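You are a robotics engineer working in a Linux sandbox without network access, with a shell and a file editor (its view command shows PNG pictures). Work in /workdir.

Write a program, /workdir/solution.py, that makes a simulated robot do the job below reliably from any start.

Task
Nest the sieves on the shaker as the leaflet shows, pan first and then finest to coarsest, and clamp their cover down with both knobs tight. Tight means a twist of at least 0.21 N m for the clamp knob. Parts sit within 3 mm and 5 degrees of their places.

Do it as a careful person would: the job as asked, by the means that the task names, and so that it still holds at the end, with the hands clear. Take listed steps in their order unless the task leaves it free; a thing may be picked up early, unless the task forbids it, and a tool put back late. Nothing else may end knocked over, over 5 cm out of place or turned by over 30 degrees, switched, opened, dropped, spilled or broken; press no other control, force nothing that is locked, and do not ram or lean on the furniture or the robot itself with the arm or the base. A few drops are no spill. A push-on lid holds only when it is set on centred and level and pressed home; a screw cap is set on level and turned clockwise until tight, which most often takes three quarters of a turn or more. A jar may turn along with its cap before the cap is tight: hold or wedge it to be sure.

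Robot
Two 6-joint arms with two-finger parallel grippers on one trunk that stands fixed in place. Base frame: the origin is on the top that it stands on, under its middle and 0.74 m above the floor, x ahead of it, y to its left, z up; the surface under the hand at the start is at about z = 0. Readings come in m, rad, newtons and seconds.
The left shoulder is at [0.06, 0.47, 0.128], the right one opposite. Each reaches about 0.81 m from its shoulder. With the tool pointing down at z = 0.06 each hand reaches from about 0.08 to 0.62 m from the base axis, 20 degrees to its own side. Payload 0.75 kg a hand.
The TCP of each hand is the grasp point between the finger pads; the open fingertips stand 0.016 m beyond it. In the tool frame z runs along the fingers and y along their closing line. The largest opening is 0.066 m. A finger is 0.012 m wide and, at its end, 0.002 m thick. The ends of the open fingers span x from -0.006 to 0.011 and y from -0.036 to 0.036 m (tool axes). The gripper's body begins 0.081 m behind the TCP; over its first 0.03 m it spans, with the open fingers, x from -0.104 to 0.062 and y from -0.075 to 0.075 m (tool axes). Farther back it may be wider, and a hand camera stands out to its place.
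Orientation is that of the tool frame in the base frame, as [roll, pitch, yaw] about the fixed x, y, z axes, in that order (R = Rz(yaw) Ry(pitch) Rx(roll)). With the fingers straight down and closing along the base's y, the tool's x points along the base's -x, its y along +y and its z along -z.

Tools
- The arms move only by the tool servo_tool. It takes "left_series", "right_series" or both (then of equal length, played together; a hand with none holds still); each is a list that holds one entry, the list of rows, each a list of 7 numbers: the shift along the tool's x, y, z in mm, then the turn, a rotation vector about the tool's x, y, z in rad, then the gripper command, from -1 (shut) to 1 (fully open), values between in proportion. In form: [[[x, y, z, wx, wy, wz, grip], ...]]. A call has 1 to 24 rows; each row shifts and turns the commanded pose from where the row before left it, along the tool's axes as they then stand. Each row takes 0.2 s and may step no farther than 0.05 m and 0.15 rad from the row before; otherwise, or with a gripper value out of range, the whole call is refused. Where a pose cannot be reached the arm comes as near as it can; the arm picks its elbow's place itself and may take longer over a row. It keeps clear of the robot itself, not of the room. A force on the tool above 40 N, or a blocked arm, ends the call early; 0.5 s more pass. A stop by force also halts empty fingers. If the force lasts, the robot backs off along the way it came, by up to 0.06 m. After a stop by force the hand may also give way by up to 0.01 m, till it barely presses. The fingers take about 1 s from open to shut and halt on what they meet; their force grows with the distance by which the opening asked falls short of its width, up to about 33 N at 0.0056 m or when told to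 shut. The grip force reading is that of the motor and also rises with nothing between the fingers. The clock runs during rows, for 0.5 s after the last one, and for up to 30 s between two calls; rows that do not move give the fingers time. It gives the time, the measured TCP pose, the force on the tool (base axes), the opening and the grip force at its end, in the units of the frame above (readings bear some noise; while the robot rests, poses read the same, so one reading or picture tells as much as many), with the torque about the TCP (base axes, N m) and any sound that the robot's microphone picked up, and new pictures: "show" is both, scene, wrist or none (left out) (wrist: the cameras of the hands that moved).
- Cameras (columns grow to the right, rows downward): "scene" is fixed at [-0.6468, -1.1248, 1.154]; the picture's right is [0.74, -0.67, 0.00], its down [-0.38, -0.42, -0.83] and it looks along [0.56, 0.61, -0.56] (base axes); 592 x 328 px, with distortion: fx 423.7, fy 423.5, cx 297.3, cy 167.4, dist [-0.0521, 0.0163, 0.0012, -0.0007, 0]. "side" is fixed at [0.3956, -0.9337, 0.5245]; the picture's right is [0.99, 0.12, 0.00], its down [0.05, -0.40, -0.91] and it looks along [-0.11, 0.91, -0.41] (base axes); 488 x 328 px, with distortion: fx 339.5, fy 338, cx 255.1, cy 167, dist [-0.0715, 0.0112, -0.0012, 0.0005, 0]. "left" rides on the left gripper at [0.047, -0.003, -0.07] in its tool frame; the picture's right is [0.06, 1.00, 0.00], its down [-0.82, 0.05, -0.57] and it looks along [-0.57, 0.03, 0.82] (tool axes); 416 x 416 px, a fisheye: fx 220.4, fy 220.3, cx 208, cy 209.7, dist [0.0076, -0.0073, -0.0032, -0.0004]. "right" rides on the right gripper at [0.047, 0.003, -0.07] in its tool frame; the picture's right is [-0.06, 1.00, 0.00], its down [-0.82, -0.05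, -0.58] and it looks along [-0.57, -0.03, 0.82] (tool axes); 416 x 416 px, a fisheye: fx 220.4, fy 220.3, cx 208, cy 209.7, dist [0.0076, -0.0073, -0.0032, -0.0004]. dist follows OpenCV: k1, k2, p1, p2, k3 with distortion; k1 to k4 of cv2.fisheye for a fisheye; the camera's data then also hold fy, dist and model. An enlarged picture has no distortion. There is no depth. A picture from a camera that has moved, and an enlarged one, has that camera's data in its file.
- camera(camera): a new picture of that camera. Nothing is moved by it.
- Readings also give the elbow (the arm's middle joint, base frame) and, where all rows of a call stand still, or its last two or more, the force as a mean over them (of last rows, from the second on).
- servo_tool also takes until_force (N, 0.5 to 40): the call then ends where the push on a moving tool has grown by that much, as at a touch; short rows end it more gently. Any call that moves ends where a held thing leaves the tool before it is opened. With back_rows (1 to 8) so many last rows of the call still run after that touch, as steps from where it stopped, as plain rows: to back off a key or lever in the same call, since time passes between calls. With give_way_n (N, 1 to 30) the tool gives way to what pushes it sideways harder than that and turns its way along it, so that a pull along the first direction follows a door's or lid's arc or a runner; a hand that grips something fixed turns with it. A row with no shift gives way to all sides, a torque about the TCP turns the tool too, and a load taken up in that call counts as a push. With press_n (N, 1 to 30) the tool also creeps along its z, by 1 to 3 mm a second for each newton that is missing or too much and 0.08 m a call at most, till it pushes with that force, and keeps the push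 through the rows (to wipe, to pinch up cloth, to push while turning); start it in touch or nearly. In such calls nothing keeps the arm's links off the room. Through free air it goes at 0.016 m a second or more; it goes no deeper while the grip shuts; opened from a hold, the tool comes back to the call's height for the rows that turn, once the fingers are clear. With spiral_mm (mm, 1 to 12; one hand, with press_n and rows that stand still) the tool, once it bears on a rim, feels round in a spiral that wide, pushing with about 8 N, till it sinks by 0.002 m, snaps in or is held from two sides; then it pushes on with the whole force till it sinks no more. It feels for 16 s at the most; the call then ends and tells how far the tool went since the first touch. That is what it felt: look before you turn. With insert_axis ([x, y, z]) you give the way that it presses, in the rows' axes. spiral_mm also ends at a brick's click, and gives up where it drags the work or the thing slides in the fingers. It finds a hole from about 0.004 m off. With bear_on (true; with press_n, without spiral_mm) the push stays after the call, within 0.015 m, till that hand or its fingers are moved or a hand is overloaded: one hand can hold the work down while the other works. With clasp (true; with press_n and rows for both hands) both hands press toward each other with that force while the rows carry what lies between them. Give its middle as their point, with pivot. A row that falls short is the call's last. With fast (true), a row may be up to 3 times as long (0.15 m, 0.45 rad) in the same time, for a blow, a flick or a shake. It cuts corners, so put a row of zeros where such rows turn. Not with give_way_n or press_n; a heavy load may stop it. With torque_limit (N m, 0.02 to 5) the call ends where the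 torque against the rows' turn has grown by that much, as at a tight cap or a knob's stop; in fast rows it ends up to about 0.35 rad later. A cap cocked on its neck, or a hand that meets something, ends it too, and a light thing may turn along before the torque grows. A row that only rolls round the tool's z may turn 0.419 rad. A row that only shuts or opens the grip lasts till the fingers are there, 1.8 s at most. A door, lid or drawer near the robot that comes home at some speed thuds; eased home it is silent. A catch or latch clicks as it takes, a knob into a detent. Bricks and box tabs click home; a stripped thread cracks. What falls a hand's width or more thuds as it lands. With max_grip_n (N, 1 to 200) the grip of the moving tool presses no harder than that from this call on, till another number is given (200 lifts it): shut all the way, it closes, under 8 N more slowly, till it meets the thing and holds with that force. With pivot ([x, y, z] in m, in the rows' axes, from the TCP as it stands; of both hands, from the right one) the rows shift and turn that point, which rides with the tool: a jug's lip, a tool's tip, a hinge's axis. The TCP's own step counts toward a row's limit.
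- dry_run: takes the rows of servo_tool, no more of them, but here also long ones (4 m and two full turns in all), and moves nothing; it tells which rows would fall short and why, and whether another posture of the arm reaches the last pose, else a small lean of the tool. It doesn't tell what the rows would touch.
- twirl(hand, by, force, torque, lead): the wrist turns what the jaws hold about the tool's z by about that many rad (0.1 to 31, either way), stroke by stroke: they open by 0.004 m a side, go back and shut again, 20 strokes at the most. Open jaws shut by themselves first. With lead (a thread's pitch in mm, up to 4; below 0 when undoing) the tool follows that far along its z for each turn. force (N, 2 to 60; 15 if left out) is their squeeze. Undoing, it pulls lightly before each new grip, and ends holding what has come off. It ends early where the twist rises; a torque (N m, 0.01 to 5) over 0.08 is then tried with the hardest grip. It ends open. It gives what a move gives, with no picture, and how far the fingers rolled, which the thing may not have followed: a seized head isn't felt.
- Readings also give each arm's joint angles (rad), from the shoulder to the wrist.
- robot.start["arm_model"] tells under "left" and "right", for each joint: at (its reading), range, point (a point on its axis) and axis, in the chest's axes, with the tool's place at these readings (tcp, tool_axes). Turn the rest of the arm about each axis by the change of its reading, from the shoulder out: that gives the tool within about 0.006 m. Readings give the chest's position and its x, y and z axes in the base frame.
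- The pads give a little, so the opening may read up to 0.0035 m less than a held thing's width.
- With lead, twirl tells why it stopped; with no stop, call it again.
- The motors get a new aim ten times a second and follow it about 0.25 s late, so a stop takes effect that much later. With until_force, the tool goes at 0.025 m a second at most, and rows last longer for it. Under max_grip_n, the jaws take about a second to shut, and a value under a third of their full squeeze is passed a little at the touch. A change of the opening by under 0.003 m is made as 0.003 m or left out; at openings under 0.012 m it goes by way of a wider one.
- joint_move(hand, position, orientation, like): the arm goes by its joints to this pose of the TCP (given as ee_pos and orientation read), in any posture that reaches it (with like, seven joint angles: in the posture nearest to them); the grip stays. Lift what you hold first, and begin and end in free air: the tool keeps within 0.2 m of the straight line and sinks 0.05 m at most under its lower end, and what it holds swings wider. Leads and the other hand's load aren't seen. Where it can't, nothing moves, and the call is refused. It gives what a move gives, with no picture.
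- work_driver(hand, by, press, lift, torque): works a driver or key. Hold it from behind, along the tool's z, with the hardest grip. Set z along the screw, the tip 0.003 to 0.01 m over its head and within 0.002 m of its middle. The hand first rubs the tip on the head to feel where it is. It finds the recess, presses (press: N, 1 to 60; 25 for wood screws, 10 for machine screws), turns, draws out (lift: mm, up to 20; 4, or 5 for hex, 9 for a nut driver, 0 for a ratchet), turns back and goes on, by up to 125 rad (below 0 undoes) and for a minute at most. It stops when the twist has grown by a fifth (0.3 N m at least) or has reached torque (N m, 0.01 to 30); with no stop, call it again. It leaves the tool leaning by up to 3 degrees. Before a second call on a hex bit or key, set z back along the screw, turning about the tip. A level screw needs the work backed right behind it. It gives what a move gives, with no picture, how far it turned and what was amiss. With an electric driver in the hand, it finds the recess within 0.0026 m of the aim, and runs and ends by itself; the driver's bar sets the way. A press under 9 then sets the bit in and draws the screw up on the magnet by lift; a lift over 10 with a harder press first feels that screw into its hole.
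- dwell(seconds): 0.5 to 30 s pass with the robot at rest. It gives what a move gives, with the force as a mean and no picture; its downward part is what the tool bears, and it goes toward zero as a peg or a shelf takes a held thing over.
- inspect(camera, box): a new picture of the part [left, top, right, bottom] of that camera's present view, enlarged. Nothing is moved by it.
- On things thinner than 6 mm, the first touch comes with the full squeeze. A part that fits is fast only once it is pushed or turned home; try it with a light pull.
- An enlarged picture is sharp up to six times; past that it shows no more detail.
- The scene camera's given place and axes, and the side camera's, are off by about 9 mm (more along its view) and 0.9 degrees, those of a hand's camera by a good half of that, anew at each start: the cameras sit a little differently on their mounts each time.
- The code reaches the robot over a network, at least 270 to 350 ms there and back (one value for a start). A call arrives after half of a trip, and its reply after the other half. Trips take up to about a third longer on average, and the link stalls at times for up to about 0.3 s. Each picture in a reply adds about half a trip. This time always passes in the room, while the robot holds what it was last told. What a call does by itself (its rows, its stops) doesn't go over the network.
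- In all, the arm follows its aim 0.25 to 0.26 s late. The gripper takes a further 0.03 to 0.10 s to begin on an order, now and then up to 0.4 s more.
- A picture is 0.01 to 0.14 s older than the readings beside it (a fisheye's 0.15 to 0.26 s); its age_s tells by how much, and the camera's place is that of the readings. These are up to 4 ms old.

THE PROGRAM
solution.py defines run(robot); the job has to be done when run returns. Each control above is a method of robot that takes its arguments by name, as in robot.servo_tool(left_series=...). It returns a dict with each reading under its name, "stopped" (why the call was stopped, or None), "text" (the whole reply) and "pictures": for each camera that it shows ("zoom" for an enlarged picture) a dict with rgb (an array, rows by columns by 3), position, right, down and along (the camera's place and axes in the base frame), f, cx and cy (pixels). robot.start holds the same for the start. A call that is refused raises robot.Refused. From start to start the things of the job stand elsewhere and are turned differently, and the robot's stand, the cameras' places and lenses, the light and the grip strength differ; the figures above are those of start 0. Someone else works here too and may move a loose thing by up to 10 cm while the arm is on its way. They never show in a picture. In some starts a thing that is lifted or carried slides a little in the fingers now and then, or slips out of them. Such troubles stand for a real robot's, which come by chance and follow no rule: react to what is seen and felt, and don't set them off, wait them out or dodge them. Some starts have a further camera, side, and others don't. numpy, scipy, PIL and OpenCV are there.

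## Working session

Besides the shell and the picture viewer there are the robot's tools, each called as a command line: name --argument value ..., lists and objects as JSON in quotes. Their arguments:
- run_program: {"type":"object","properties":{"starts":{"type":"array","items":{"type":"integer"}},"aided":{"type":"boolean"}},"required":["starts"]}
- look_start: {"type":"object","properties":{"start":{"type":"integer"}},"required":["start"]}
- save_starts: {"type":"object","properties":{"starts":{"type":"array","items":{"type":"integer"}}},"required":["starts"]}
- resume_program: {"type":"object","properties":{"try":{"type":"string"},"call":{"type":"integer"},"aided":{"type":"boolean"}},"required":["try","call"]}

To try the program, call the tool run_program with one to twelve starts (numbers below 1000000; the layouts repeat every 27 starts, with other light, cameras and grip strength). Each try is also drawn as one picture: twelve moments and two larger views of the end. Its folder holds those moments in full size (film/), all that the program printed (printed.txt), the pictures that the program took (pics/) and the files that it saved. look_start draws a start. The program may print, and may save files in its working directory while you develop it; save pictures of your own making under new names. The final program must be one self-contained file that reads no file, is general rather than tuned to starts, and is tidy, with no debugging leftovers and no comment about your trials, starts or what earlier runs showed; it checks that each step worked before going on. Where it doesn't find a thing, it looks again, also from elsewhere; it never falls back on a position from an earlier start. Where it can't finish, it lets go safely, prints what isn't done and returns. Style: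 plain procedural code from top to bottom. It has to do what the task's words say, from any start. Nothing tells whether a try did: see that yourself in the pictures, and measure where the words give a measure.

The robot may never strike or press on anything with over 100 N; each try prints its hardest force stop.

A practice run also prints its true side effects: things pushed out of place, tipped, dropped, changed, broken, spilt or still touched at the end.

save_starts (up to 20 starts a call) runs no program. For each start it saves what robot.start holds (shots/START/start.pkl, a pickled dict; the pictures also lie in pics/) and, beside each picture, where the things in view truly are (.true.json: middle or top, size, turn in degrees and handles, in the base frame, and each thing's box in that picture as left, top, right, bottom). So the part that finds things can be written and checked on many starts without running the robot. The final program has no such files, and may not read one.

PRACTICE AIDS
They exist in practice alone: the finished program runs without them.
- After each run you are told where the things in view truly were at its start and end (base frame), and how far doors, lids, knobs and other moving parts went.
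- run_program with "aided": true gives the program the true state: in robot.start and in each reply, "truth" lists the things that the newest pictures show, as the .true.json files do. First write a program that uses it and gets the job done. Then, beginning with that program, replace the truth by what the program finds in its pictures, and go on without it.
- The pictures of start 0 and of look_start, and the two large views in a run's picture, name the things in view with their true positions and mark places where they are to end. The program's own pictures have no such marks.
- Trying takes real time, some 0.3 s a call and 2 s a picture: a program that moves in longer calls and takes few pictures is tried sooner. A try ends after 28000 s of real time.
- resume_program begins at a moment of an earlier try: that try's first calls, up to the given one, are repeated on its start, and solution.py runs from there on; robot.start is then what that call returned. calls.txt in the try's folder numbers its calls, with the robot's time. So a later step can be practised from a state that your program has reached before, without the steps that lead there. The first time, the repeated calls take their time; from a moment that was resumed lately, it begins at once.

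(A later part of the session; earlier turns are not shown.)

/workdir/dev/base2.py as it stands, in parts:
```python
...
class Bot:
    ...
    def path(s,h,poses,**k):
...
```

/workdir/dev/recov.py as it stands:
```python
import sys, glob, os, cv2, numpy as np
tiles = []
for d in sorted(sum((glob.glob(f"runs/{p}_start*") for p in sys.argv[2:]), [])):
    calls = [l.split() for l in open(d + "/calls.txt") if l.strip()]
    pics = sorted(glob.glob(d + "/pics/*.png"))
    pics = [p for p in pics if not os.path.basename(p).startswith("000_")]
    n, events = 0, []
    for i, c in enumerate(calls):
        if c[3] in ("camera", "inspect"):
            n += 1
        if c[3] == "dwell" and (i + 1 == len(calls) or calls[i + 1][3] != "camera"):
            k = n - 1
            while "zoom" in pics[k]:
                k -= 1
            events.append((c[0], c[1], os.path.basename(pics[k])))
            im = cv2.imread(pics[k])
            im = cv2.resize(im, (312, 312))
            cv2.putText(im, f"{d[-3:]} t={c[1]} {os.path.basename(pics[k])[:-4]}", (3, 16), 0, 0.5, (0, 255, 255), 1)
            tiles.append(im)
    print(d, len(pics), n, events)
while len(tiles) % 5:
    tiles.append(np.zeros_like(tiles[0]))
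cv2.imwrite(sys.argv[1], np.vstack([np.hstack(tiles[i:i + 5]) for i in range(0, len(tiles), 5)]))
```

run_program --starts '[132,133,134,92,94,95,96,97,98,99,100,101]'

```text
start 132: the program ran to its end; ended at 1468 s after 700 calls; force stops 0; side effects: none; picture: runs/058_start132/film.png
truly, at the start (base frame, m): catch pan middle [0.485, -0.408, 0.015], turned 21.0 degrees; nesting sieve middle [0.286, 0.397, 0.015], turned -79.0 degrees; nesting sieve middle [0.213, -0.008, 0.015], turned -92.0 degrees; nesting sieve middle [0.434, 0.227, 0.015], turned 9.0 degrees; nesting sieve middle [0.34, -0.423, 0.015], turned -99.0 degrees; nesting sieve middle [0.264, 0.155, 0.015], turned -104.0 degrees; nest cover middle [0.479, 0.387, 0.015], turned -5.0 degrees; clamp bar middle [0.497, -0.196, 0.006], turned 166.0 degrees; clamp knob middle [0.42, -0.122, 0.011], turned 98.0 degrees; clamp knob middle [0.535, 0.064, 0.011], turned -45.0 degrees; leaflet middle [0.677, 0.419, 0.133], turned -89.0 degrees
truly, at the end (base frame, m): catch pan middle [0.434, 0.04, 0.082], turned 91.0 degrees; nesting sieve middle [0.435, 0.04, 0.104], turned 158.0 degrees; nesting sieve middle [0.435, 0.04, 0.126], turned 41.0 degrees; nesting sieve middle [0.436, 0.04, 0.148], turned 47.0 degrees; nesting sieve middle [0.436, 0.04, 0.17], turned -21.0 degrees; nesting sieve middle [0.436, 0.04, 0.192], turned -77.0 degrees; nest cover middle [0.436, 0.04, 0.216], turned -62.0 degrees; clamp bar middle [0.434, 0.04, 0.216], turned 90.0 degrees; clamp knob middle [0.435, -0.04, 0.233], turned 83.0 degrees; clamp knob middle [0.435, 0.12, 0.233], turned 104.0 degrees; leaflet middle [0.677, 0.419, 0.133], turned -89.0 degrees
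The nest is clamped and both knobs are tight.

start 133: the program ran to its end; ended at 1463 s after 712 calls; force stops 0; side effects: none; picture: runs/058_start133/film.png
truly, at the start (base frame, m): catch pan middle [0.381, -0.159, 0.015], turned -99.0 degrees; nesting sieve middle [0.233, 0.435, 0.015], turned -63.0 degrees; nesting sieve middle [0.198, -0.139, 0.015], turned 30.0 degrees; nesting sieve middle [0.419, 0.287, 0.015], turned 165.0 degrees; nesting sieve middle [0.314, -0.401, 0.015], turned 123.0 degrees; nesting sieve middle [0.185, 0.229, 0.015], turned -180.0 degrees; nest cover middle [0.439, 0.451, 0.015], turned -53.0 degrees; clamp bar middle [0.215, 0.042, 0.006], turned -158.0 degrees; clamp knob middle [0.527, -0.22, 0.011], turned 127.0 degrees; clamp knob middle [0.572, -0.07, 0.011], turned 150.0 degrees
truly, at the end (base frame, m): catch pan middle [0.435, 0.04, 0.082], turned -148.0 degrees; nesting sieve middle [0.434, 0.039, 0.104], turned -171.0 degrees; nesting sieve middle [0.434, 0.039, 0.126], turned -63.0 degrees; nesting sieve middle [0.434, 0.039, 0.147], turned 116.0 degrees; nesting sieve middle [0.434, 0.039, 0.169], turned -147.0 degrees; nesting sieve middle [0.434, 0.038, 0.191], turned -102.0 degrees; nest cover middle [0.434, 0.038, 0.216], turned -119.0 degrees; clamp bar middle [0.434, 0.041, 0.216], turned -90.0 degrees; clamp knob middle [0.435, -0.04, 0.233], turned 124.0 degrees; clamp knob middle [0.435, 0.12, 0.232], turned -61.0 degrees; leaflet middle [0.662, 0.395, 0.133], turned -87.0 degrees
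The nest is clamped and both knobs are tight.

start 134: the program ran to its end; ended at 1468 s after 690 calls; force stops 0; side effects: none; picture: runs/058_start134/film.png
truly, at the start (base frame, m): catch pan middle [0.519, -0.227, 0.015], turned 50.0 degrees; nesting sieve middle [0.26, 0.436, 0.015], turned 117.0 degrees; nesting sieve middle [0.369, -0.227, 0.015], turned -90.0 degrees; nesting sieve middle [0.454, 0.29, 0.015], turned 150.0 degrees; nesting sieve middle [0.18, -0.26, 0.015], turned -67.0 degrees; nesting sieve middle [0.272, 0.159, 0.015], turned -89.0 degrees; nest cover middle [0.445, 0.45, 0.015], turned -107.0 degrees; clamp bar middle [0.209, -0.005, 0.006], turned -62.0 degrees; clamp knob middle [0.167, -0.142, 0.011], turned -50.0 degrees; clamp knob middle [0.6, 0.017, 0.011], turned -126.0 degrees; leaflet middle [0.665, 0.401, 0.133], turned -88.0 degrees
truly, at the end (base frame, m): catch pan middle [0.435, 0.04, 0.082], turned 101.0 degrees; nesting sieve middle [0.435, 0.04, 0.104], turned 18.0 degrees; nesting sieve middle [0.434, 0.04, 0.126], turned -46.0 degrees; nesting sieve middle [0.434, 0.04, 0.148], turned 106.0 degrees; nesting sieve middle [0.434, 0.04, 0.17], turned 163.0 degrees; nesting sieve middle [0.434, 0.039, 0.191], turned -68.0 degrees; nest cover middle [0.434, 0.039, 0.216], turned -171.0 degrees; clamp bar middle [0.434, 0.041, 0.216], turned -90.0 degrees; clamp knob middle [0.435, -0.04, 0.233], turned -114.0 degrees; clamp knob middle [0.435, 0.12, 0.232], turned -129.0 degrees; leaflet middle [0.665, 0.401, 0.133], turned -88.0 degrees
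The nest is clamped and both knobs are tight.

start 92: the program ran to its end; ended at 1404 s after 665 calls; force stops 0; side effects: none; picture: runs/058_start92/film.png
truly, at the start (base frame, m): catch pan middle [0.394, -0.394, 0.015], turned 108.0 degrees; nesting sieve middle [0.298, 0.453, 0.015], turned 106.0 degrees; nesting sieve middle [0.39, -0.169, 0.015], turned -50.0 degrees; nesting sieve middle [0.403, 0.24, 0.015], turned -88.0 degrees; nesting sieve middle [0.139, -0.251, 0.015], turned 81.0 degrees; nesting sieve middle [0.116, 0.234, 0.015], turned -150.0 degrees; nest cover middle [0.465, 0.418, 0.015], turned -24.0 degrees; clamp bar middle [0.229, -0.014, 0.006], turned -56.0 degrees; clamp knob middle [0.529, -0.183, 0.011], turned 139.0 degrees; clamp knob middle [0.472, -0.28, 0.011], turned 157.0 degrees
truly, at the end (base frame, m): catch pan middle [0.434, 0.04, 0.082], turned 166.0 degrees; nesting sieve middle [0.435, 0.04, 0.104], turned 5.0 degrees; nesting sieve middle [0.434, 0.041, 0.126], turned -93.0 degrees; nesting sieve middle [0.435, 0.04, 0.148], turned -52.0 degrees; nesting sieve middle [0.436, 0.04, 0.17], turned -50.0 degrees; nesting sieve middle [0.435, 0.04, 0.192], turned -25.0 degrees; nest cover middle [0.435, 0.041, 0.216], turned 5.0 degrees; clamp bar middle [0.434, 0.039, 0.216], turned -90.0 degrees; clamp knob middle [0.435, 0.12, 0.233], turned 83.0 degrees; clamp knob middle [0.435, -0.04, 0.233], turned -153.0 degrees; leaflet middle [0.671, 0.332, 0.133], turned -88.0 degrees
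The nest is clamped and both knobs are tight.

start 94: the program ran to its end; ended at 1614 s after 735 calls; force stops 0; side effects: none; picture: runs/058_start94/film.png
truly, at the start (base frame, m): catch pan middle [0.455, -0.241, 0.015], turned 34.0 degrees; nesting sieve middle [0.204, 0.359, 0.015], turned -69.0 degrees; nesting sieve middle [0.002, -0.158, 0.015], turned -97.0 degrees; nesting sieve middle [0.29, 0.152, 0.015], turned 3.0 degrees; nesting sieve middle [0.334, -0.431, 0.015], turned 41.0 degrees; nesting sieve middle [0.07, 0.176, 0.015], turned -81.0 degrees; nest cover middle [0.372, 0.349, 0.015], turned 143.0 degrees; clamp bar middle [0.215, -0.262, 0.006], turned -95.0 degrees; clamp knob middle [0.078, 0.083, 0.011], turned -167.0 degrees; clamp knob middle [0.453, 0.033, 0.011], turned -88.0 degrees; leaflet middle [0.561, 0.339, 0.133], turned -89.0 degrees
truly, at the end (base frame, m): catch pan middle [0.334, -0.06, 0.082], turned 111.0 degrees; nesting sieve middle [0.334, -0.059, 0.104], turned 76.0 degrees; nesting sieve middle [0.334, -0.06, 0.126], turned -101.0 degrees; nesting sieve middle [0.334, -0.061, 0.148], turned 12.0 degrees; nesting sieve middle [0.334, -0.061, 0.17], turned 92.0 degrees; nesting sieve middle [0.334, -0.062, 0.192], turned 12.0 degrees; nest cover middle [0.334, -0.061, 0.216], turned 150.0 degrees; clamp bar middle [0.335, -0.059, 0.216], turned 90.0 degrees; clamp knob middle [0.335, 0.02, 0.233], turned 25.0 degrees; clamp knob middle [0.335, -0.14, 0.233], turned -108.0 degrees; leaflet middle [0.561, 0.339, 0.133], turned -89.0 degrees
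The nest is clamped and both knobs are tight.

start 95: the program ran to its end; ended at 943 s after 511 calls; force stops 0; side effects: none; picture: runs/058_start95/film.png
truly, at the start (base frame, m): catch pan middle [0.466, -0.206, 0.015], turned -165.0 degrees; nesting sieve middle [0.281, 0.472, 0.015], turned -69.0 degrees; nesting sieve middle [0.334, -0.19, 0.015], turned -92.0 degrees; nesting sieve middle [0.402, 0.257, 0.015], turned -9.0 degrees; nesting sieve middle [0.13, -0.303, 0.015], turned 145.0 degrees; nesting sieve middle [0.26, 0.179, 0.015], turned -19.0 degrees; nest cover middle [0.442, 0.44, 0.015], turned 99.0 degrees; clamp bar middle [0.262, -0.009, 0.006], turned -120.0 degrees; clamp knob middle [0.46, -0.111, 0.011], turned -91.0 degrees; clamp knob middle [0.23, -0.161, 0.011], turned 75.0 degrees; leaflet middle [0.654, 0.446, 0.133], turned -97.0 degrees
truly, at the end (base frame, m): catch pan middle [0.435, 0.04, 0.082], turned 119.0 degrees; nesting sieve middle [0.435, 0.041, 0.104], turned -168.0 degrees; nesting sieve middle [0.434, 0.04, 0.126], turned -149.0 degrees; nesting sieve middle [0.435, 0.039, 0.148], turned 34.0 degrees; nesting sieve middle [0.434, 0.04, 0.17], turned 88.0 degrees; nesting sieve middle [0.434, 0.04, 0.192], turned -3.0 degrees; nest cover middle [0.434, 0.039, 0.217], turned 32.0 degrees; clamp bar middle [0.435, 0.039, 0.217], turned -90.0 degrees; clamp knob middle [0.459, -0.11, 0.011], turned -91.0 degrees; clamp knob middle [0.724, 0.056, 0.011], turned 128.0 degrees; leaflet middle [0.654, 0.446, 0.133], turned -97.0 degrees
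Not done: put on knob 1, put on knob 2, run down knob 1, tighten knob 2, tighten knob 1, try knob 2 again (the knob 1 has fallen out of reach).

start 96: the program ran to its end; ended at 1324 s after 638 calls; force stops 0; side effects: none; picture: runs/058_start96/film.png
truly, at the start (base frame, m): catch pan middle [0.461, -0.278, 0.015], turned -118.0 degrees; nesting sieve middle [0.153, 0.309, 0.015], turned 12.0 degrees; nesting sieve middle [0.122, 0.023, 0.015], turned 80.0 degrees; nesting sieve middle [0.407, 0.211, 0.015], turned -175.0 degrees; nesting sieve middle [0.16, -0.305, 0.015], turned 108.0 degrees; nesting sieve middle [0.149, 0.177, 0.015], turned -4.0 degrees; nest cover middle [0.375, 0.388, 0.015], turned -146.0 degrees; clamp bar middle [0.248, 0.042, 0.006], turned -95.0 degrees; clamp knob middle [0.326, -0.175, 0.011], turned -76.0 degrees; clamp knob middle [0.418, -0.165, 0.011], turned -60.0 degrees
truly, at the end (base frame, m): catch pan middle [0.385, -0.011, 0.082], turned -19.0 degrees; nesting sieve middle [0.385, -0.01, 0.104], turned -148.0 degrees; nesting sieve middle [0.385, -0.011, 0.126], turned -140.0 degrees; nesting sieve middle [0.385, -0.01, 0.148], turned -173.0 degrees; nesting sieve middle [0.385, -0.011, 0.17], turned -80.0 degrees; nesting sieve middle [0.384, -0.012, 0.192], turned 78.0 degrees; nest cover middle [0.385, -0.011, 0.216], turned 107.0 degrees; clamp bar middle [0.384, -0.009, 0.216], turned -90.0 degrees; clamp knob middle [0.385, -0.09, 0.233], turned -90.0 degrees; clamp knob middle [0.385, 0.07, 0.233], turned 41.0 degrees; leaflet middle [0.616, 0.312, 0.133], turned -92.0 degrees
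The nest is clamped and both knobs are tight.

start 97: the program ran to its end; ended at 1489 s after 682 calls; force stops 0; side effects: none; picture: runs/058_start97/film.png
truly, at the start (base frame, m): catch pan middle [0.407, -0.373, 0.015], turned 28.0 degrees; nesting sieve middle [0.281, 0.38, 0.015], turned -103.0 degrees; nesting sieve middle [0.241, -0.109, 0.015], turned -150.0 degrees; nesting sieve middle [0.42, 0.239, 0.015], turned 16.0 degrees; nesting sieve middle [0.624, -0.084, 0.015], turned -78.0 degrees; nesting sieve middle [0.244, 0.217, 0.015], turned 106.0 degrees; nest cover middle [0.448, 0.453, 0.015], turned 9.0 degrees; clamp bar middle [0.215, 0.064, 0.006], turned -147.0 degrees; clamp knob middle [0.418, -0.175, 0.011], turned 166.0 degrees; clamp knob middle [0.478, -0.119, 0.011], turned 71.0 degrees; leaflet middle [0.641, 0.325, 0.133], turned -87.0 degrees
truly, at the end (base frame, m): catch pan middle [0.435, 0.04, 0.082], turned 99.0 degrees; nesting sieve middle [0.436, 0.04, 0.104], turned 146.0 degrees; nesting sieve middle [0.436, 0.04, 0.126], turned 34.0 degrees; nesting sieve middle [0.435, 0.039, 0.148], turned 53.0 degrees; nesting sieve middle [0.435, 0.04, 0.17], turned -111.0 degrees; nesting sieve middle [0.435, 0.04, 0.192], turned 169.0 degrees; nest cover middle [0.435, 0.04, 0.216], turned 31.0 degrees; clamp bar middle [0.435, 0.041, 0.216], turned -90.0 degrees; clamp knob middle [0.435, -0.04, 0.233], turned 144.0 degrees; clamp knob middle [0.435, 0.12, 0.233], turned -53.0 degrees; leaflet middle [0.641, 0.325, 0.133], turned -87.0 degrees
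The nest is clamped and both knobs are tight.

start 98: the program ran to its end; ended at 1389 s after 665 calls; force stops 0; side effects: none; picture: runs/058_start98/film.png
truly, at the start (base frame, m): catch pan middle [0.617, -0.175, 0.015], turned 174.0 degrees; nesting sieve middle [0.262, 0.543, 0.015], turned 88.0 degrees; nesting sieve middle [0.318, -0.114, 0.015], turned -46.0 degrees; nesting sieve middle [0.429, 0.286, 0.015], turned -77.0 degrees; nesting sieve middle [0.104, -0.21, 0.015], turned -64.0 degrees; nesting sieve middle [0.162, 0.329, 0.015], turned 141.0 degrees; nest cover middle [0.433, 0.462, 0.015], turned -99.0 degrees; clamp bar middle [0.265, 0.081, 0.006], turned 122.0 degrees; clamp knob middle [0.436, -0.061, 0.011], turned 100.0 degrees; clamp knob middle [0.591, -0.012, 0.011], turned 54.0 degrees
truly, at the end (base frame, m): catch pan middle [0.435, 0.09, 0.082], turned -151.0 degrees; nesting sieve middle [0.434, 0.09, 0.104], turned -111.0 degrees; nesting sieve middle [0.434, 0.09, 0.126], turned 33.0 degrees; nesting sieve middle [0.434, 0.091, 0.148], turned -38.0 degrees; nesting sieve middle [0.434, 0.09, 0.17], turned 177.0 degrees; nesting sieve middle [0.434, 0.091, 0.192], turned 2.0 degrees; nest cover middle [0.434, 0.091, 0.216], turned -141.0 degrees; clamp bar middle [0.434, 0.09, 0.216], turned 90.0 degrees; clamp knob middle [0.435, 0.01, 0.233], turned 78.0 degrees; clamp knob middle [0.435, 0.17, 0.232], turned -162.0 degrees; leaflet middle [0.623, 0.47, 0.133], turned -91.0 degrees
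The nest is clamped and both knobs are tight.

start 99: the program ran to its end; ended at 1371 s after 643 calls; force stops 0; side effects: none; picture: runs/058_start99/film.png
truly, at the start (base frame, m): catch pan middle [0.536, -0.294, 0.015], turned 101.0 degrees; nesting sieve middle [0.307, 0.388, 0.015], turned -108.0 degrees; nesting sieve middle [0.267, -0.189, 0.015], turned -163.0 degrees; nesting sieve middle [0.423, 0.232, 0.015], turned -91.0 degrees; nesting sieve middle [0.127, -0.287, 0.015], turned 93.0 degrees; nesting sieve middle [0.165, 0.212, 0.015], turned -145.0 degrees; nest cover middle [0.501, 0.407, 0.015], turned 4.0 degrees; clamp bar middle [0.253, 0.024, 0.006], turned -90.0 degrees; clamp knob middle [0.592, -0.1, 0.011], turned 147.0 degrees; clamp knob middle [0.394, -0.375, 0.011], turned -94.0 degrees; leaflet middle [0.674, 0.421, 0.133], turned -91.0 degrees
truly, at the end (base frame, m): catch pan middle [0.435, 0.04, 0.082], turned 152.0 degrees; nesting sieve middle [0.435, 0.039, 0.104], turned -176.0 degrees; nesting sieve middle [0.436, 0.04, 0.126], turned 117.0 degrees; nesting sieve middle [0.435, 0.04, 0.148], turned -63.0 degrees; nesting sieve middle [0.434, 0.04, 0.17], turned -42.0 degrees; nesting sieve middle [0.434, 0.04, 0.192], turned -64.0 degrees; nest cover middle [0.435, 0.04, 0.216], turned -41.0 degrees; clamp bar middle [0.434, 0.04, 0.216], turned -90.0 degrees; clamp knob middle [0.435, 0.12, 0.233], turned 26.0 degrees; clamp knob middle [0.435, -0.04, 0.233], turned -90.0 degrees; leaflet middle [0.674, 0.421, 0.133], turned -91.0 degrees
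The nest is clamped and both knobs are tight.

start 100: the program ran to its end; ended at 1424 s after 698 calls; force stops 0; side effects: none; picture: runs/058_start100/film.png
truly, at the start (base frame, m): catch pan middle [0.504, -0.268, 0.015], turned -87.0 degrees; nesting sieve middle [0.28, 0.473, 0.015], turned 24.0 degrees; nesting sieve middle [0.278, -0.132, 0.015], turned -29.0 degrees; nesting sieve middle [0.49, 0.226, 0.015], turned -86.0 degrees; nesting sieve middle [0.431, -0.405, 0.015], turned -91.0 degrees; nesting sieve middle [0.23, 0.317, 0.015], turned 165.0 degrees; nest cover middle [0.443, 0.404, 0.015], turned -80.0 degrees; clamp bar middle [0.198, 0.066, 0.006], turned 73.0 degrees; clamp knob middle [0.292, -0.01, 0.011], turned -91.0 degrees; clamp knob middle [0.297, 0.05, 0.011], turned -57.0 degrees; leaflet middle [0.669, 0.42, 0.133], turned -90.0 degrees
truly, at the end (base frame, m): catch pan middle [0.435, 0.04, 0.082], turned -36.0 degrees; nesting sieve middle [0.435, 0.04, 0.104], turned -84.0 degrees; nesting sieve middle [0.435, 0.04, 0.126], turned 62.0 degrees; nesting sieve middle [0.435, 0.04, 0.148], turned -38.0 degrees; nesting sieve middle [0.434, 0.041, 0.169], turned -24.0 degrees; nesting sieve middle [0.434, 0.041, 0.191], turned 43.0 degrees; nest cover middle [0.434, 0.04, 0.216], turned -139.0 degrees; clamp bar middle [0.434, 0.04, 0.216], turned 90.0 degrees; clamp knob middle [0.435, -0.04, 0.233], turned -96.0 degrees; clamp knob middle [0.435, 0.12, 0.232], turned 46.0 degrees; leaflet middle [0.669, 0.42, 0.133], turned -90.0 degrees
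The nest is clamped and both knobs are tight.

start 101: the program ran to its end; ended at 1404 s after 674 calls; force stops 0; side effects: none; picture: runs/058_start101/film.png
truly, at the start (base frame, m): catch pan middle [0.484, -0.259, 0.015], turned -61.0 degrees; nesting sieve middle [0.243, 0.407, 0.015], turned 132.0 degrees; nesting sieve middle [0.152, -0.15, 0.015], turned -143.0 degrees; nesting sieve middle [0.442, 0.261, 0.015], turned 96.0 degrees; nesting sieve middle [0.221, -0.322, 0.015], turned -97.0 degrees; nesting sieve middle [0.299, 0.247, 0.015], turned 42.0 degrees; nest cover middle [0.443, 0.392, 0.015], turned 93.0 degrees; clamp bar middle [0.237, 0.04, 0.006], turned 75.0 degrees; clamp knob middle [0.431, -0.136, 0.011], turned -13.0 degrees; clamp knob middle [0.34, -0.219, 0.011], turned -112.0 degrees; leaflet middle [0.622, 0.439, 0.133], turned -93.0 degrees
truly, at the end (base frame, m): catch pan middle [0.435, 0.04, 0.082], turned -12.0 degrees; nesting sieve middle [0.435, 0.04, 0.104], turned 33.0 degrees; nesting sieve middle [0.435, 0.04, 0.126], turned 111.0 degrees; nesting sieve middle [0.434, 0.04, 0.148], turned -141.0 degrees; nesting sieve middle [0.433, 0.04, 0.17], turned 23.0 degrees; nesting sieve middle [0.434, 0.04, 0.192], turned 68.0 degrees; nest cover middle [0.434, 0.041, 0.216], turned 42.0 degrees; clamp bar middle [0.434, 0.039, 0.216], turned 90.0 degrees; clamp knob middle [0.435, 0.12, 0.233], turned -82.0 degrees; clamp knob middle [0.435, -0.04, 0.233], turned -74.0 degrees; leaflet middle [0.622, 0.439, 0.133], turned -93.0 degrees
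The nest is clamped and both knobs are tight.
```

```bash
cd /workdir && python dev/recov.py recov_058.png 058 && python - <<'EOF'
import glob, os, cv2, numpy as np
calls = [l.split() for l in open("runs/058_start95/calls.txt") if l.strip()]
pics = [p for p in sorted(glob.glob("runs/058_start95/pics/*.png")) if not os.path.basename(p).startswith("000_")]
n = 0
for c in calls:
    if c[3] in ("camera", "inspect"):
        c.append(os.path.basename(pics[n])); n += 1
print("; ".join(" ".join([c[0], c[1], c[3]] + c[4:]) for c in calls if int(c[0]) > 300))
EOF
```

```text
runs/058_start100 118 118 []
runs/058_start101 122 122 [('174', '334.4', '206_left.png')]
runs/058_start132 126 126 []
runs/058_start133 123 123 [('261', '494.3', '296_left.png')]
runs/058_start134 127 127 []
runs/058_start92 122 122 [('114', '230.5', '140_left.png')]
runs/058_start94 138 138 [('86', '172.4', '106_right.png'), ('141', '274.8', '167_left.png'), ('254', '510.2', '288_right.png')]
runs/058_start95 130 130 [('463', '846.1', '513_right.png'), ('473', '866.8', '523_left.png'), ('499', '915.7', '549_left.png'), ('502', '922.0', '549_left.png'), ('505', '928.4', '549_left.png'), ('508', '934.5', '549_left.png')]
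runs/058_start96 112 112 []
runs/058_start97 134 134 [('152', '304.0', '181_left.png'), ('327', '637.6', '371_right.png')]
runs/058_start98 119 119 []
runs/058_start99 117 117 []
301 575.9 camera 345_left.png; 302 578.1 servo_tool; 303 579.7 servo_tool; 304 581.3 servo_tool; 305 583.1 servo_tool; 306 584.4 dwell; 307 584.7 camera 351_left.png; 308 588.0 servo_tool; 309 589.3 dwell; 310 589.6 camera 354_left.png; 311 591.8 servo_tool; 312 593.4 servo_tool; 313 595.2 servo_tool; 314 597.0 servo_tool; 315 599.1 servo_tool; 316 600.4 dwell; 317 600.8 camera 362_left.png; 318 602.8 servo_tool; 319 604.2 servo_tool; 320 605.8 servo_tool; 321 607.2 servo_tool; 322 608.7 servo_tool; 323 610.4 servo_tool; 324 611.8 dwell; 325 612.1 camera 370_left.png; 326 617.2 servo_tool; 327 618.5 dwell; 328 618.8 camera 373_left.png; 329 621.1 servo_tool; 330 622.5 servo_tool; 331 624.0 servo_tool; 332 625.9 servo_tool; 333 627.2 dwell; 334 627.5 camera 379_left.png; 335 630.1 servo_tool; 336 631.5 servo_tool; 337 633.3 servo_tool; 338 634.8 servo_tool; 339 636.1 dwell; 340 636.4 camera 386_left.png; 341 641.3 servo_tool; 342 645.8 servo_tool; 343 647.1 dwell; 344 647.4 camera 390_right.png; 345 649.2 servo_tool; 346 650.8 servo_tool; 347 652.2 servo_tool; 348 653.9 servo_tool; 349 655.7 servo_tool; 350 657.1 dwell; 351 657.4 camera 397_right.png; 352 657.9 inspect 398_zoom.png; 353 663.0 servo_tool; 354 664.6 servo_tool; 355 665.9 dwell; 356 666.2 camera 403_right.png; 357 666.7 inspect 404_zoom.png; 358 669.5 servo_tool; 359 670.9 servo_tool; 360 672.9 servo_tool; 361 674.2 dwell; 362 674.5 camera 409_right.png; 363 675.0 inspect 410_zoom.png; 364 680.9 servo_tool; 365 682.2 dwell; 366 682.5 camera 413_right.png; 367 683.0 inspect 414_zoom.png; 368 688.9 servo_tool; 369 690.2 dwell; 370 690.5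 camera 417_right.png; 371 691.0 inspect 418_zoom.png; 372 697.1 servo_tool; 373 698.4 dwell; 374 698.7 camera 421_right.png; 375 699.2 inspect 422_zoom.png; 376 701.3 servo_tool; 377 702.7 dwell; 378 703.0 camera 426_right.png; 379 703.5 inspect 427_zoom.png; 380 705.3 servo_tool; 381 707.2 servo_tool; 382 708.5 dwell; 383 708.8 camera 431_right.png; 384 709.3 inspect 432_zoom.png; 385 715.2 servo_tool; 386 716.5 dwell; 387 716.8 camera 435_right.png; 388 717.3 inspect 436_zoom.png; 389 723.2 servo_tool; 390 724.5 dwell; 391 724.8 camera 439_right.png; 392 725.2 inspect 440_zoom.png; 393 731.2 servo_tool; 394 732.5 dwell; 395 732.8 camera 443_right.png; 396 733.3 inspect 444_zoom.png; 397 735.4 servo_tool; 398 736.7 dwell; 399 737.0 camera 447_right.png; 400 737.5 inspect 448_zoom.png; 401 739.3 servo_tool; 402 740.7 servo_tool; 403 742.1 servo_tool; 404 743.5 servo_tool; 405 745.0 servo_tool; 406 746.4 servo_tool; 407 747.8 servo_tool; 408 749.8 servo_tool; 409 751.1 dwell; 410 751.4 camera 459_right.png; 411 751.9 inspect 460_zoom.png; 412 757.8 servo_tool; 413 759.2 dwell; 414 759.5 camera 463_right.png; 415 760.0 inspect 464_zoom.png; 416 765.9 servo_tool; 417 767.2 dwell; 418 767.5 camera 467_right.png; 419 768.0 inspect 468_zoom.png; 420 770.9 servo_tool; 421 772.3 servo_tool; 422 774.1 servo_tool; 423 775.5 servo_tool; 424 776.8 dwell; 425 777.1 camera 474_right.png; 426 778.5 servo_tool; 427 779.8 dwell; 428 780.2 camera 478_right.png; 429 785.4 servo_tool; 430 786.6 dwell; 431 787.0 camera 481_right.png; 432 790.2 servo_tool; 433 791.6 dwell; 434 792.0 camera 484_right.png; 435 797.8 servo_tool; 436 800.4 servo_tool; 437 801.8 dwell; 438 802.0 camera 488_right.png; 439 808.1 servo_tool; 440 809.4 dwell; 441 809.7 camera 491_right.png; 442 813.5 servo_tool; 443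 814.8 dwell; 444 815.1 camera 494_right.png; 445 818.1 servo_tool; 446 819.4 dwell; 447 819.7 camera 497_right.png; 448 822.9 servo_tool; 449 824.2 dwell; 450 824.5 camera 501_right.png; 451 828.3 servo_tool; 452 829.6 dwell; 453 829.9 camera 504_right.png; 454 832.1 servo_tool; 455 833.4 dwell; 456 833.7 camera 507_right.png; 457 835.5 servo_tool; 458 836.9 dwell; 459 837.2 camera 510_right.png; 460 839.6 servo_tool; 461 841.0 dwell; 462 841.3 camera 513_right.png; 463 846.1 dwell; 464 847.1 servo_tool; 465 848.4 servo_tool; 466 850.7 servo_tool; 467 854.9 servo_tool; 468 856.2 dwell; 469 856.5 camera 520_left.png; 470 860.4 servo_tool; 471 861.8 dwell; 472 862.1 camera 523_left.png; 473 866.8 dwell; 474 867.9 servo_tool; 475 869.6 servo_tool; 476 871.1 servo_tool; 477 872.4 dwell; 478 872.7 camera 530_left.png; 479 878.5 servo_tool; 480 879.7 servo_tool; 481 881.0 dwell; 482 881.4 camera 534_left.png; 483 887.4 servo_tool; 484 888.7 dwell; 485 889.0 camera 537_left.png; 486 889.5 inspect 538_zoom.png; 487 890.8 servo_tool; 488 892.1 dwell; 489 892.5 camera 541_left.png; 490 893.0 inspect 542_zoom.png; 491 894.2 servo_tool; 492 895.5 dwell; 493 895.8 camera 545_left.png; 494 896.2 inspect 546_zoom.png; 495 897.4 servo_tool; 496 898.7 dwell; 497 899.1 camera 549_left.png; 498 899.6 inspect 550_zoom.png; 499 915.7 dwell; 500 916.8 servo_tool; 501 918.6 servo_tool; 502 922.0 dwell; 503 923.1 servo_tool; 504 925.1 servo_tool; 505 928.4 dwell; 506 929.5 servo_tool; 507 931.3 servo_tool; 508 934.5 dwell; 509 935.5 servo_tool; 510 937.0 servo_tool; 511 943.2 servo_tool
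```

View /workdir/runs/058_start95/film.png

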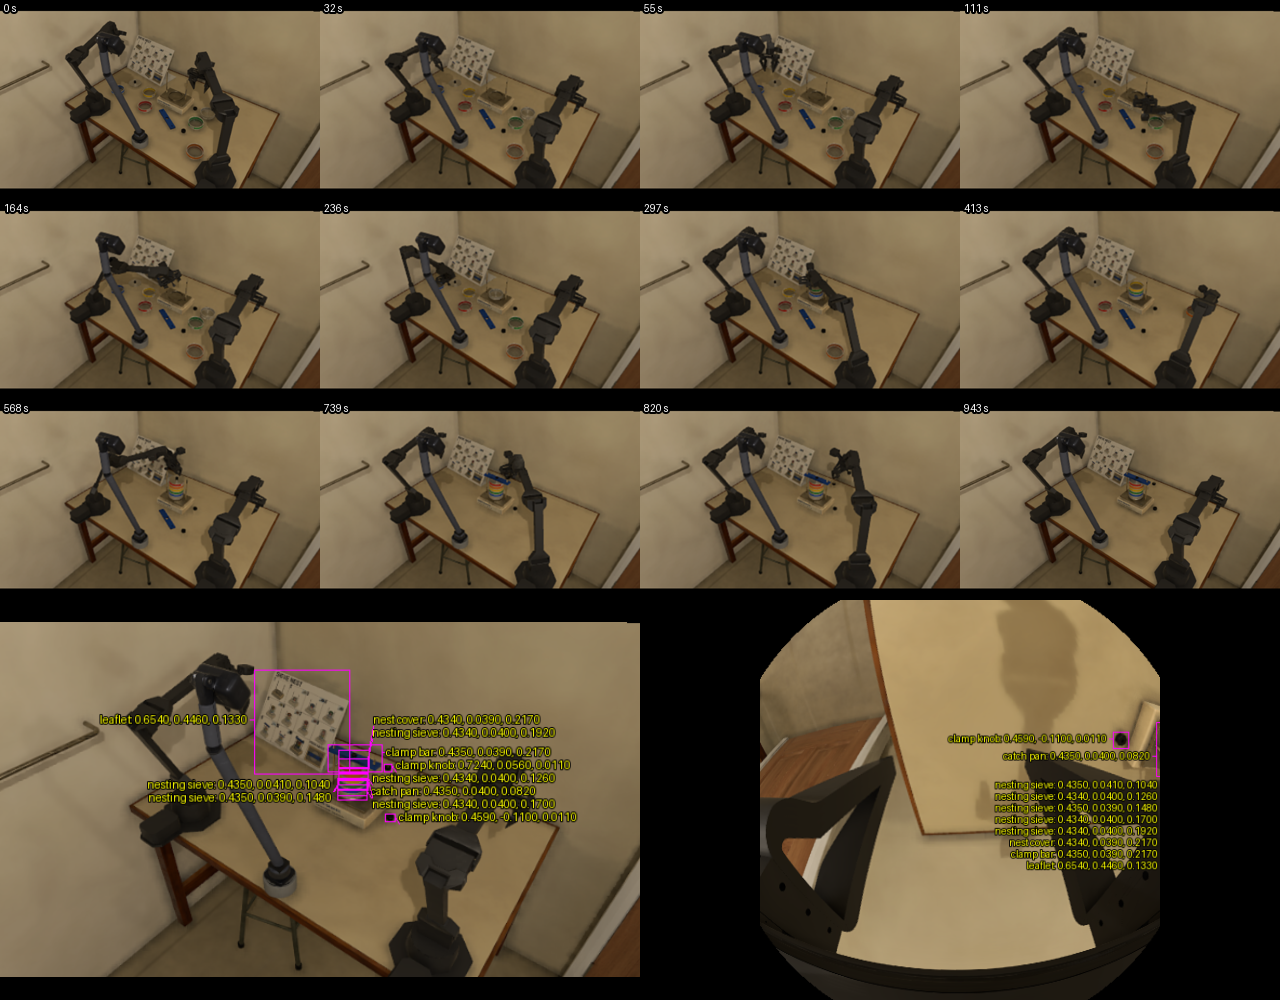

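```bash
cd /workdir && python - <<'EOF'
import glob, os, cv2, numpy as np
pics = [p for p in sorted(glob.glob("runs/058_start95/pics/*.png")) if 397 <= int(os.path.basename(p)[:3]) <= 481]
tiles = []
for p in pics:
    im = cv2.imread(p)
    if "zoom" not in p and not os.path.basename(p)[:3] in ("474", "478", "481", "403"):
        continue
    im = cv2.resize(im, (312, 312))
    cv2.putText(im, os.path.basename(p)[:-4], (3, 16), 0, 0.5, (0, 255, 255), 1)
    tiles.append(im)
while len(tiles) % 5:
    tiles.append(np.zeros_like(tiles[0]))
cv2.imwrite("k95.png", np.vstack([np.hstack(tiles[i:i + 5]) for i in range(0, len(tiles), 5)]))
EOF
```

```text
(no output)
```

View /workdir/k95.png

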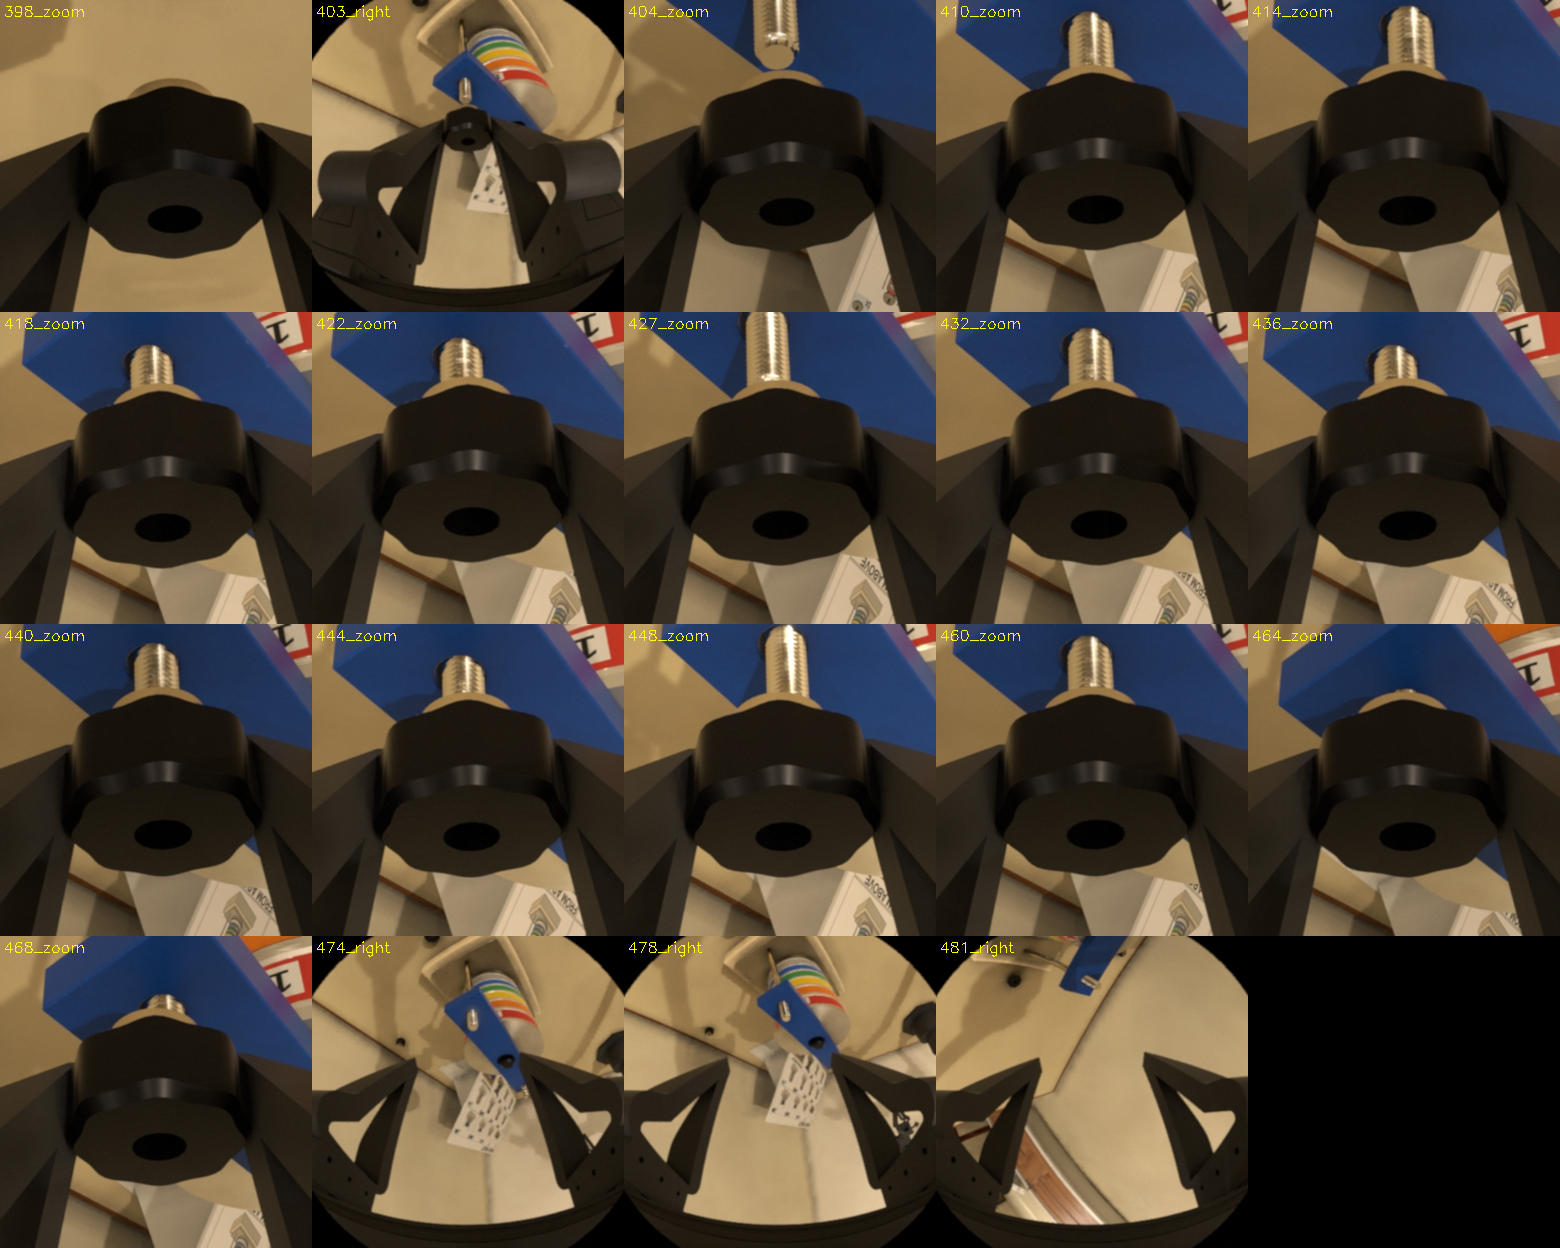

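```bash
cd /workdir && cat b.sh final.py | head -70; ls src dev; cat runs/058_start95/pics/410_zoom.json; echo; cat runs/058_start95/pics/409_right.json; ls runs/058_start95/pics | grep png | head -48 | tr '\n' ' '
```

```text
#!/bin/bash
cd /workdir; cat src/*.py dev/rec.py dev/$1.py > solution.py; python -m py_compile solution.py
# builds the tidy solution.py from src/
import ast,glob,re,sys
s=''.join(open(f).read() for f in sorted(glob.glob('/workdir/src/*.py')))
def swap(a,b):
    global s
    assert s.count(a)==1,(a,s.count(a));s=s.replace(a,b)
swap('        if not level: log("   not level")\n','')
swap('        seen = []\n','')
swap('            seen.append((round(float(torque), 2), arm.width))\n','')
swap('def work(cell, first=0):\n    for k, (title, step, arguments) in list(enumerate(STEPS))[first:]:','def run(robot):\n    cell = new_cell(robot)\n    for k, (_, step, arguments) in enumerate(STEPS):')
lines=s.split('\n');drop=set()
for n in ast.walk(ast.parse(s)):
    if isinstance(n,ast.stmt) and re.match(r'(log|keep|save)\(|DEBUG',lines[n.lineno-1].strip()):
        drop|=set(range(n.lineno-1,n.end_lineno))
s='\n'.join(l for i,l in enumerate(lines) if i not in drop).rstrip()+'\n'
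for w in ('log(','keep(','DEBUG','truth','robot.n','save('): assert w not in s,w
open(sys.argv[1] if len(sys.argv)>1 else '/workdir/solution.py','w').write(s)
compile(s,'solution.py','exec');print(len(s.split('\n')),'lines; longest',max(map(len,s.split('\n'))))
dev:
ba.py
base0.py
base1.py
base2.py
body.py
cal.py
e10.py
e11.py
e12.py
e20.py
e21.py
e22.py
e23.py
e24.py
e25.py
e26.py
e27.py
e28.py
e29.py
e30.py
e31.py
e9.py
env.py
full.py
keys.py
kin.py
ks.py
layouts.pkl
rec.py
recov.py
sh.py
sheet.py
slips.py
t1.py
t10.py
t11.py
t12.py
t13.py
t14.py
t15.py
t16.py
t2.py
t20.py
t21.py
t22.py
t23.py
t24.py
t25.py
t26.py
t27.py
t28.py
t29.py
t3.py
t30.py
t31.py
t32.py
t33.py
t34.py
t4.py
t40.py
t41.py
t42.py
t43.py
t44.py
t45.py
t46.py
t47.py
t48.py
t49.py
t5.py
t50.py
t51.py
t52.py
t53.py
t54.py
t55.py
t56.py
t57.py
t58.py
t59.py
t6.py
t60.py
t61.py
t62.py
t63.py
t64.py
t65.py
t66.py
t67.py
t68.py
t69.py
t7.py
t70.py
t71.py
t72.py
t73.py
t74.py
t75.py
t76.py
t77.py
t8.py
t80.py
t81.py
t82.py
t83.py
t84.py
t9.py
t90.py
t91.py
t92.py
t93.py
t94.py
tr.py
tw.py
vis1.py
x1.py
x2.py
x3.py
x4.py
x5.py
x6.py
x7.py
x8.py
x_bar.py

src:
a_kin.py
b_pic.py
c_find.py
d_fit.py
e_room.py
f_move.py
g_carry.py
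h_job.py
{"position": [0.3872, -0.1065, 0.3063], "right": [-0.792, 0.6073, 0.0626], "down": [0.3178, 0.3225, 0.8916], "along": [0.5214, 0.7261, -0.4484], "f": 818.2, "cx": 211.9, "cy": 356.5, "age_s": 0.216}
{"position": [0.3872, -0.1065, 0.3063], "right": [-0.792, 0.6073, 0.0625], "down": [0.3177, 0.3225, 0.8916], "along": [0.5214, 0.726, -0.4484], "f": 220.4, "cx": 208.0, "cy": 209.7, "fy": 220.3, "dist": [0.0076, -0.0073, -0.0032, -0.0004], "model": "fisheye", "age_s": 0.201}000_left.png 000_right.png 000_scene.png 000_side.png 003_right.png 007_right.png 010_right.png 014_right.png 018_right.png 021_right.png 025_right.png 029_right.png 034_left.png 037_left.png 041_left.png 045_left.png 048_left.png 052_left.png 056_left.png 059_left.png 065_right.png 066_zoom.png 073_right.png 074_zoom.png 081_right.png 082_zoom.png 089_left.png 090_zoom.png 096_left.png 097_zoom.png 104_left.png 105_zoom.png 110_right.png 117_right.png 122_right.png 127_right.png 135_right.png 140_left.png 147_left.png 152_left.png 156_left.png 166_left.png 171_right.png 177_right.png 182_right.png 191_right.png 199_right.png 205_left.png 
```

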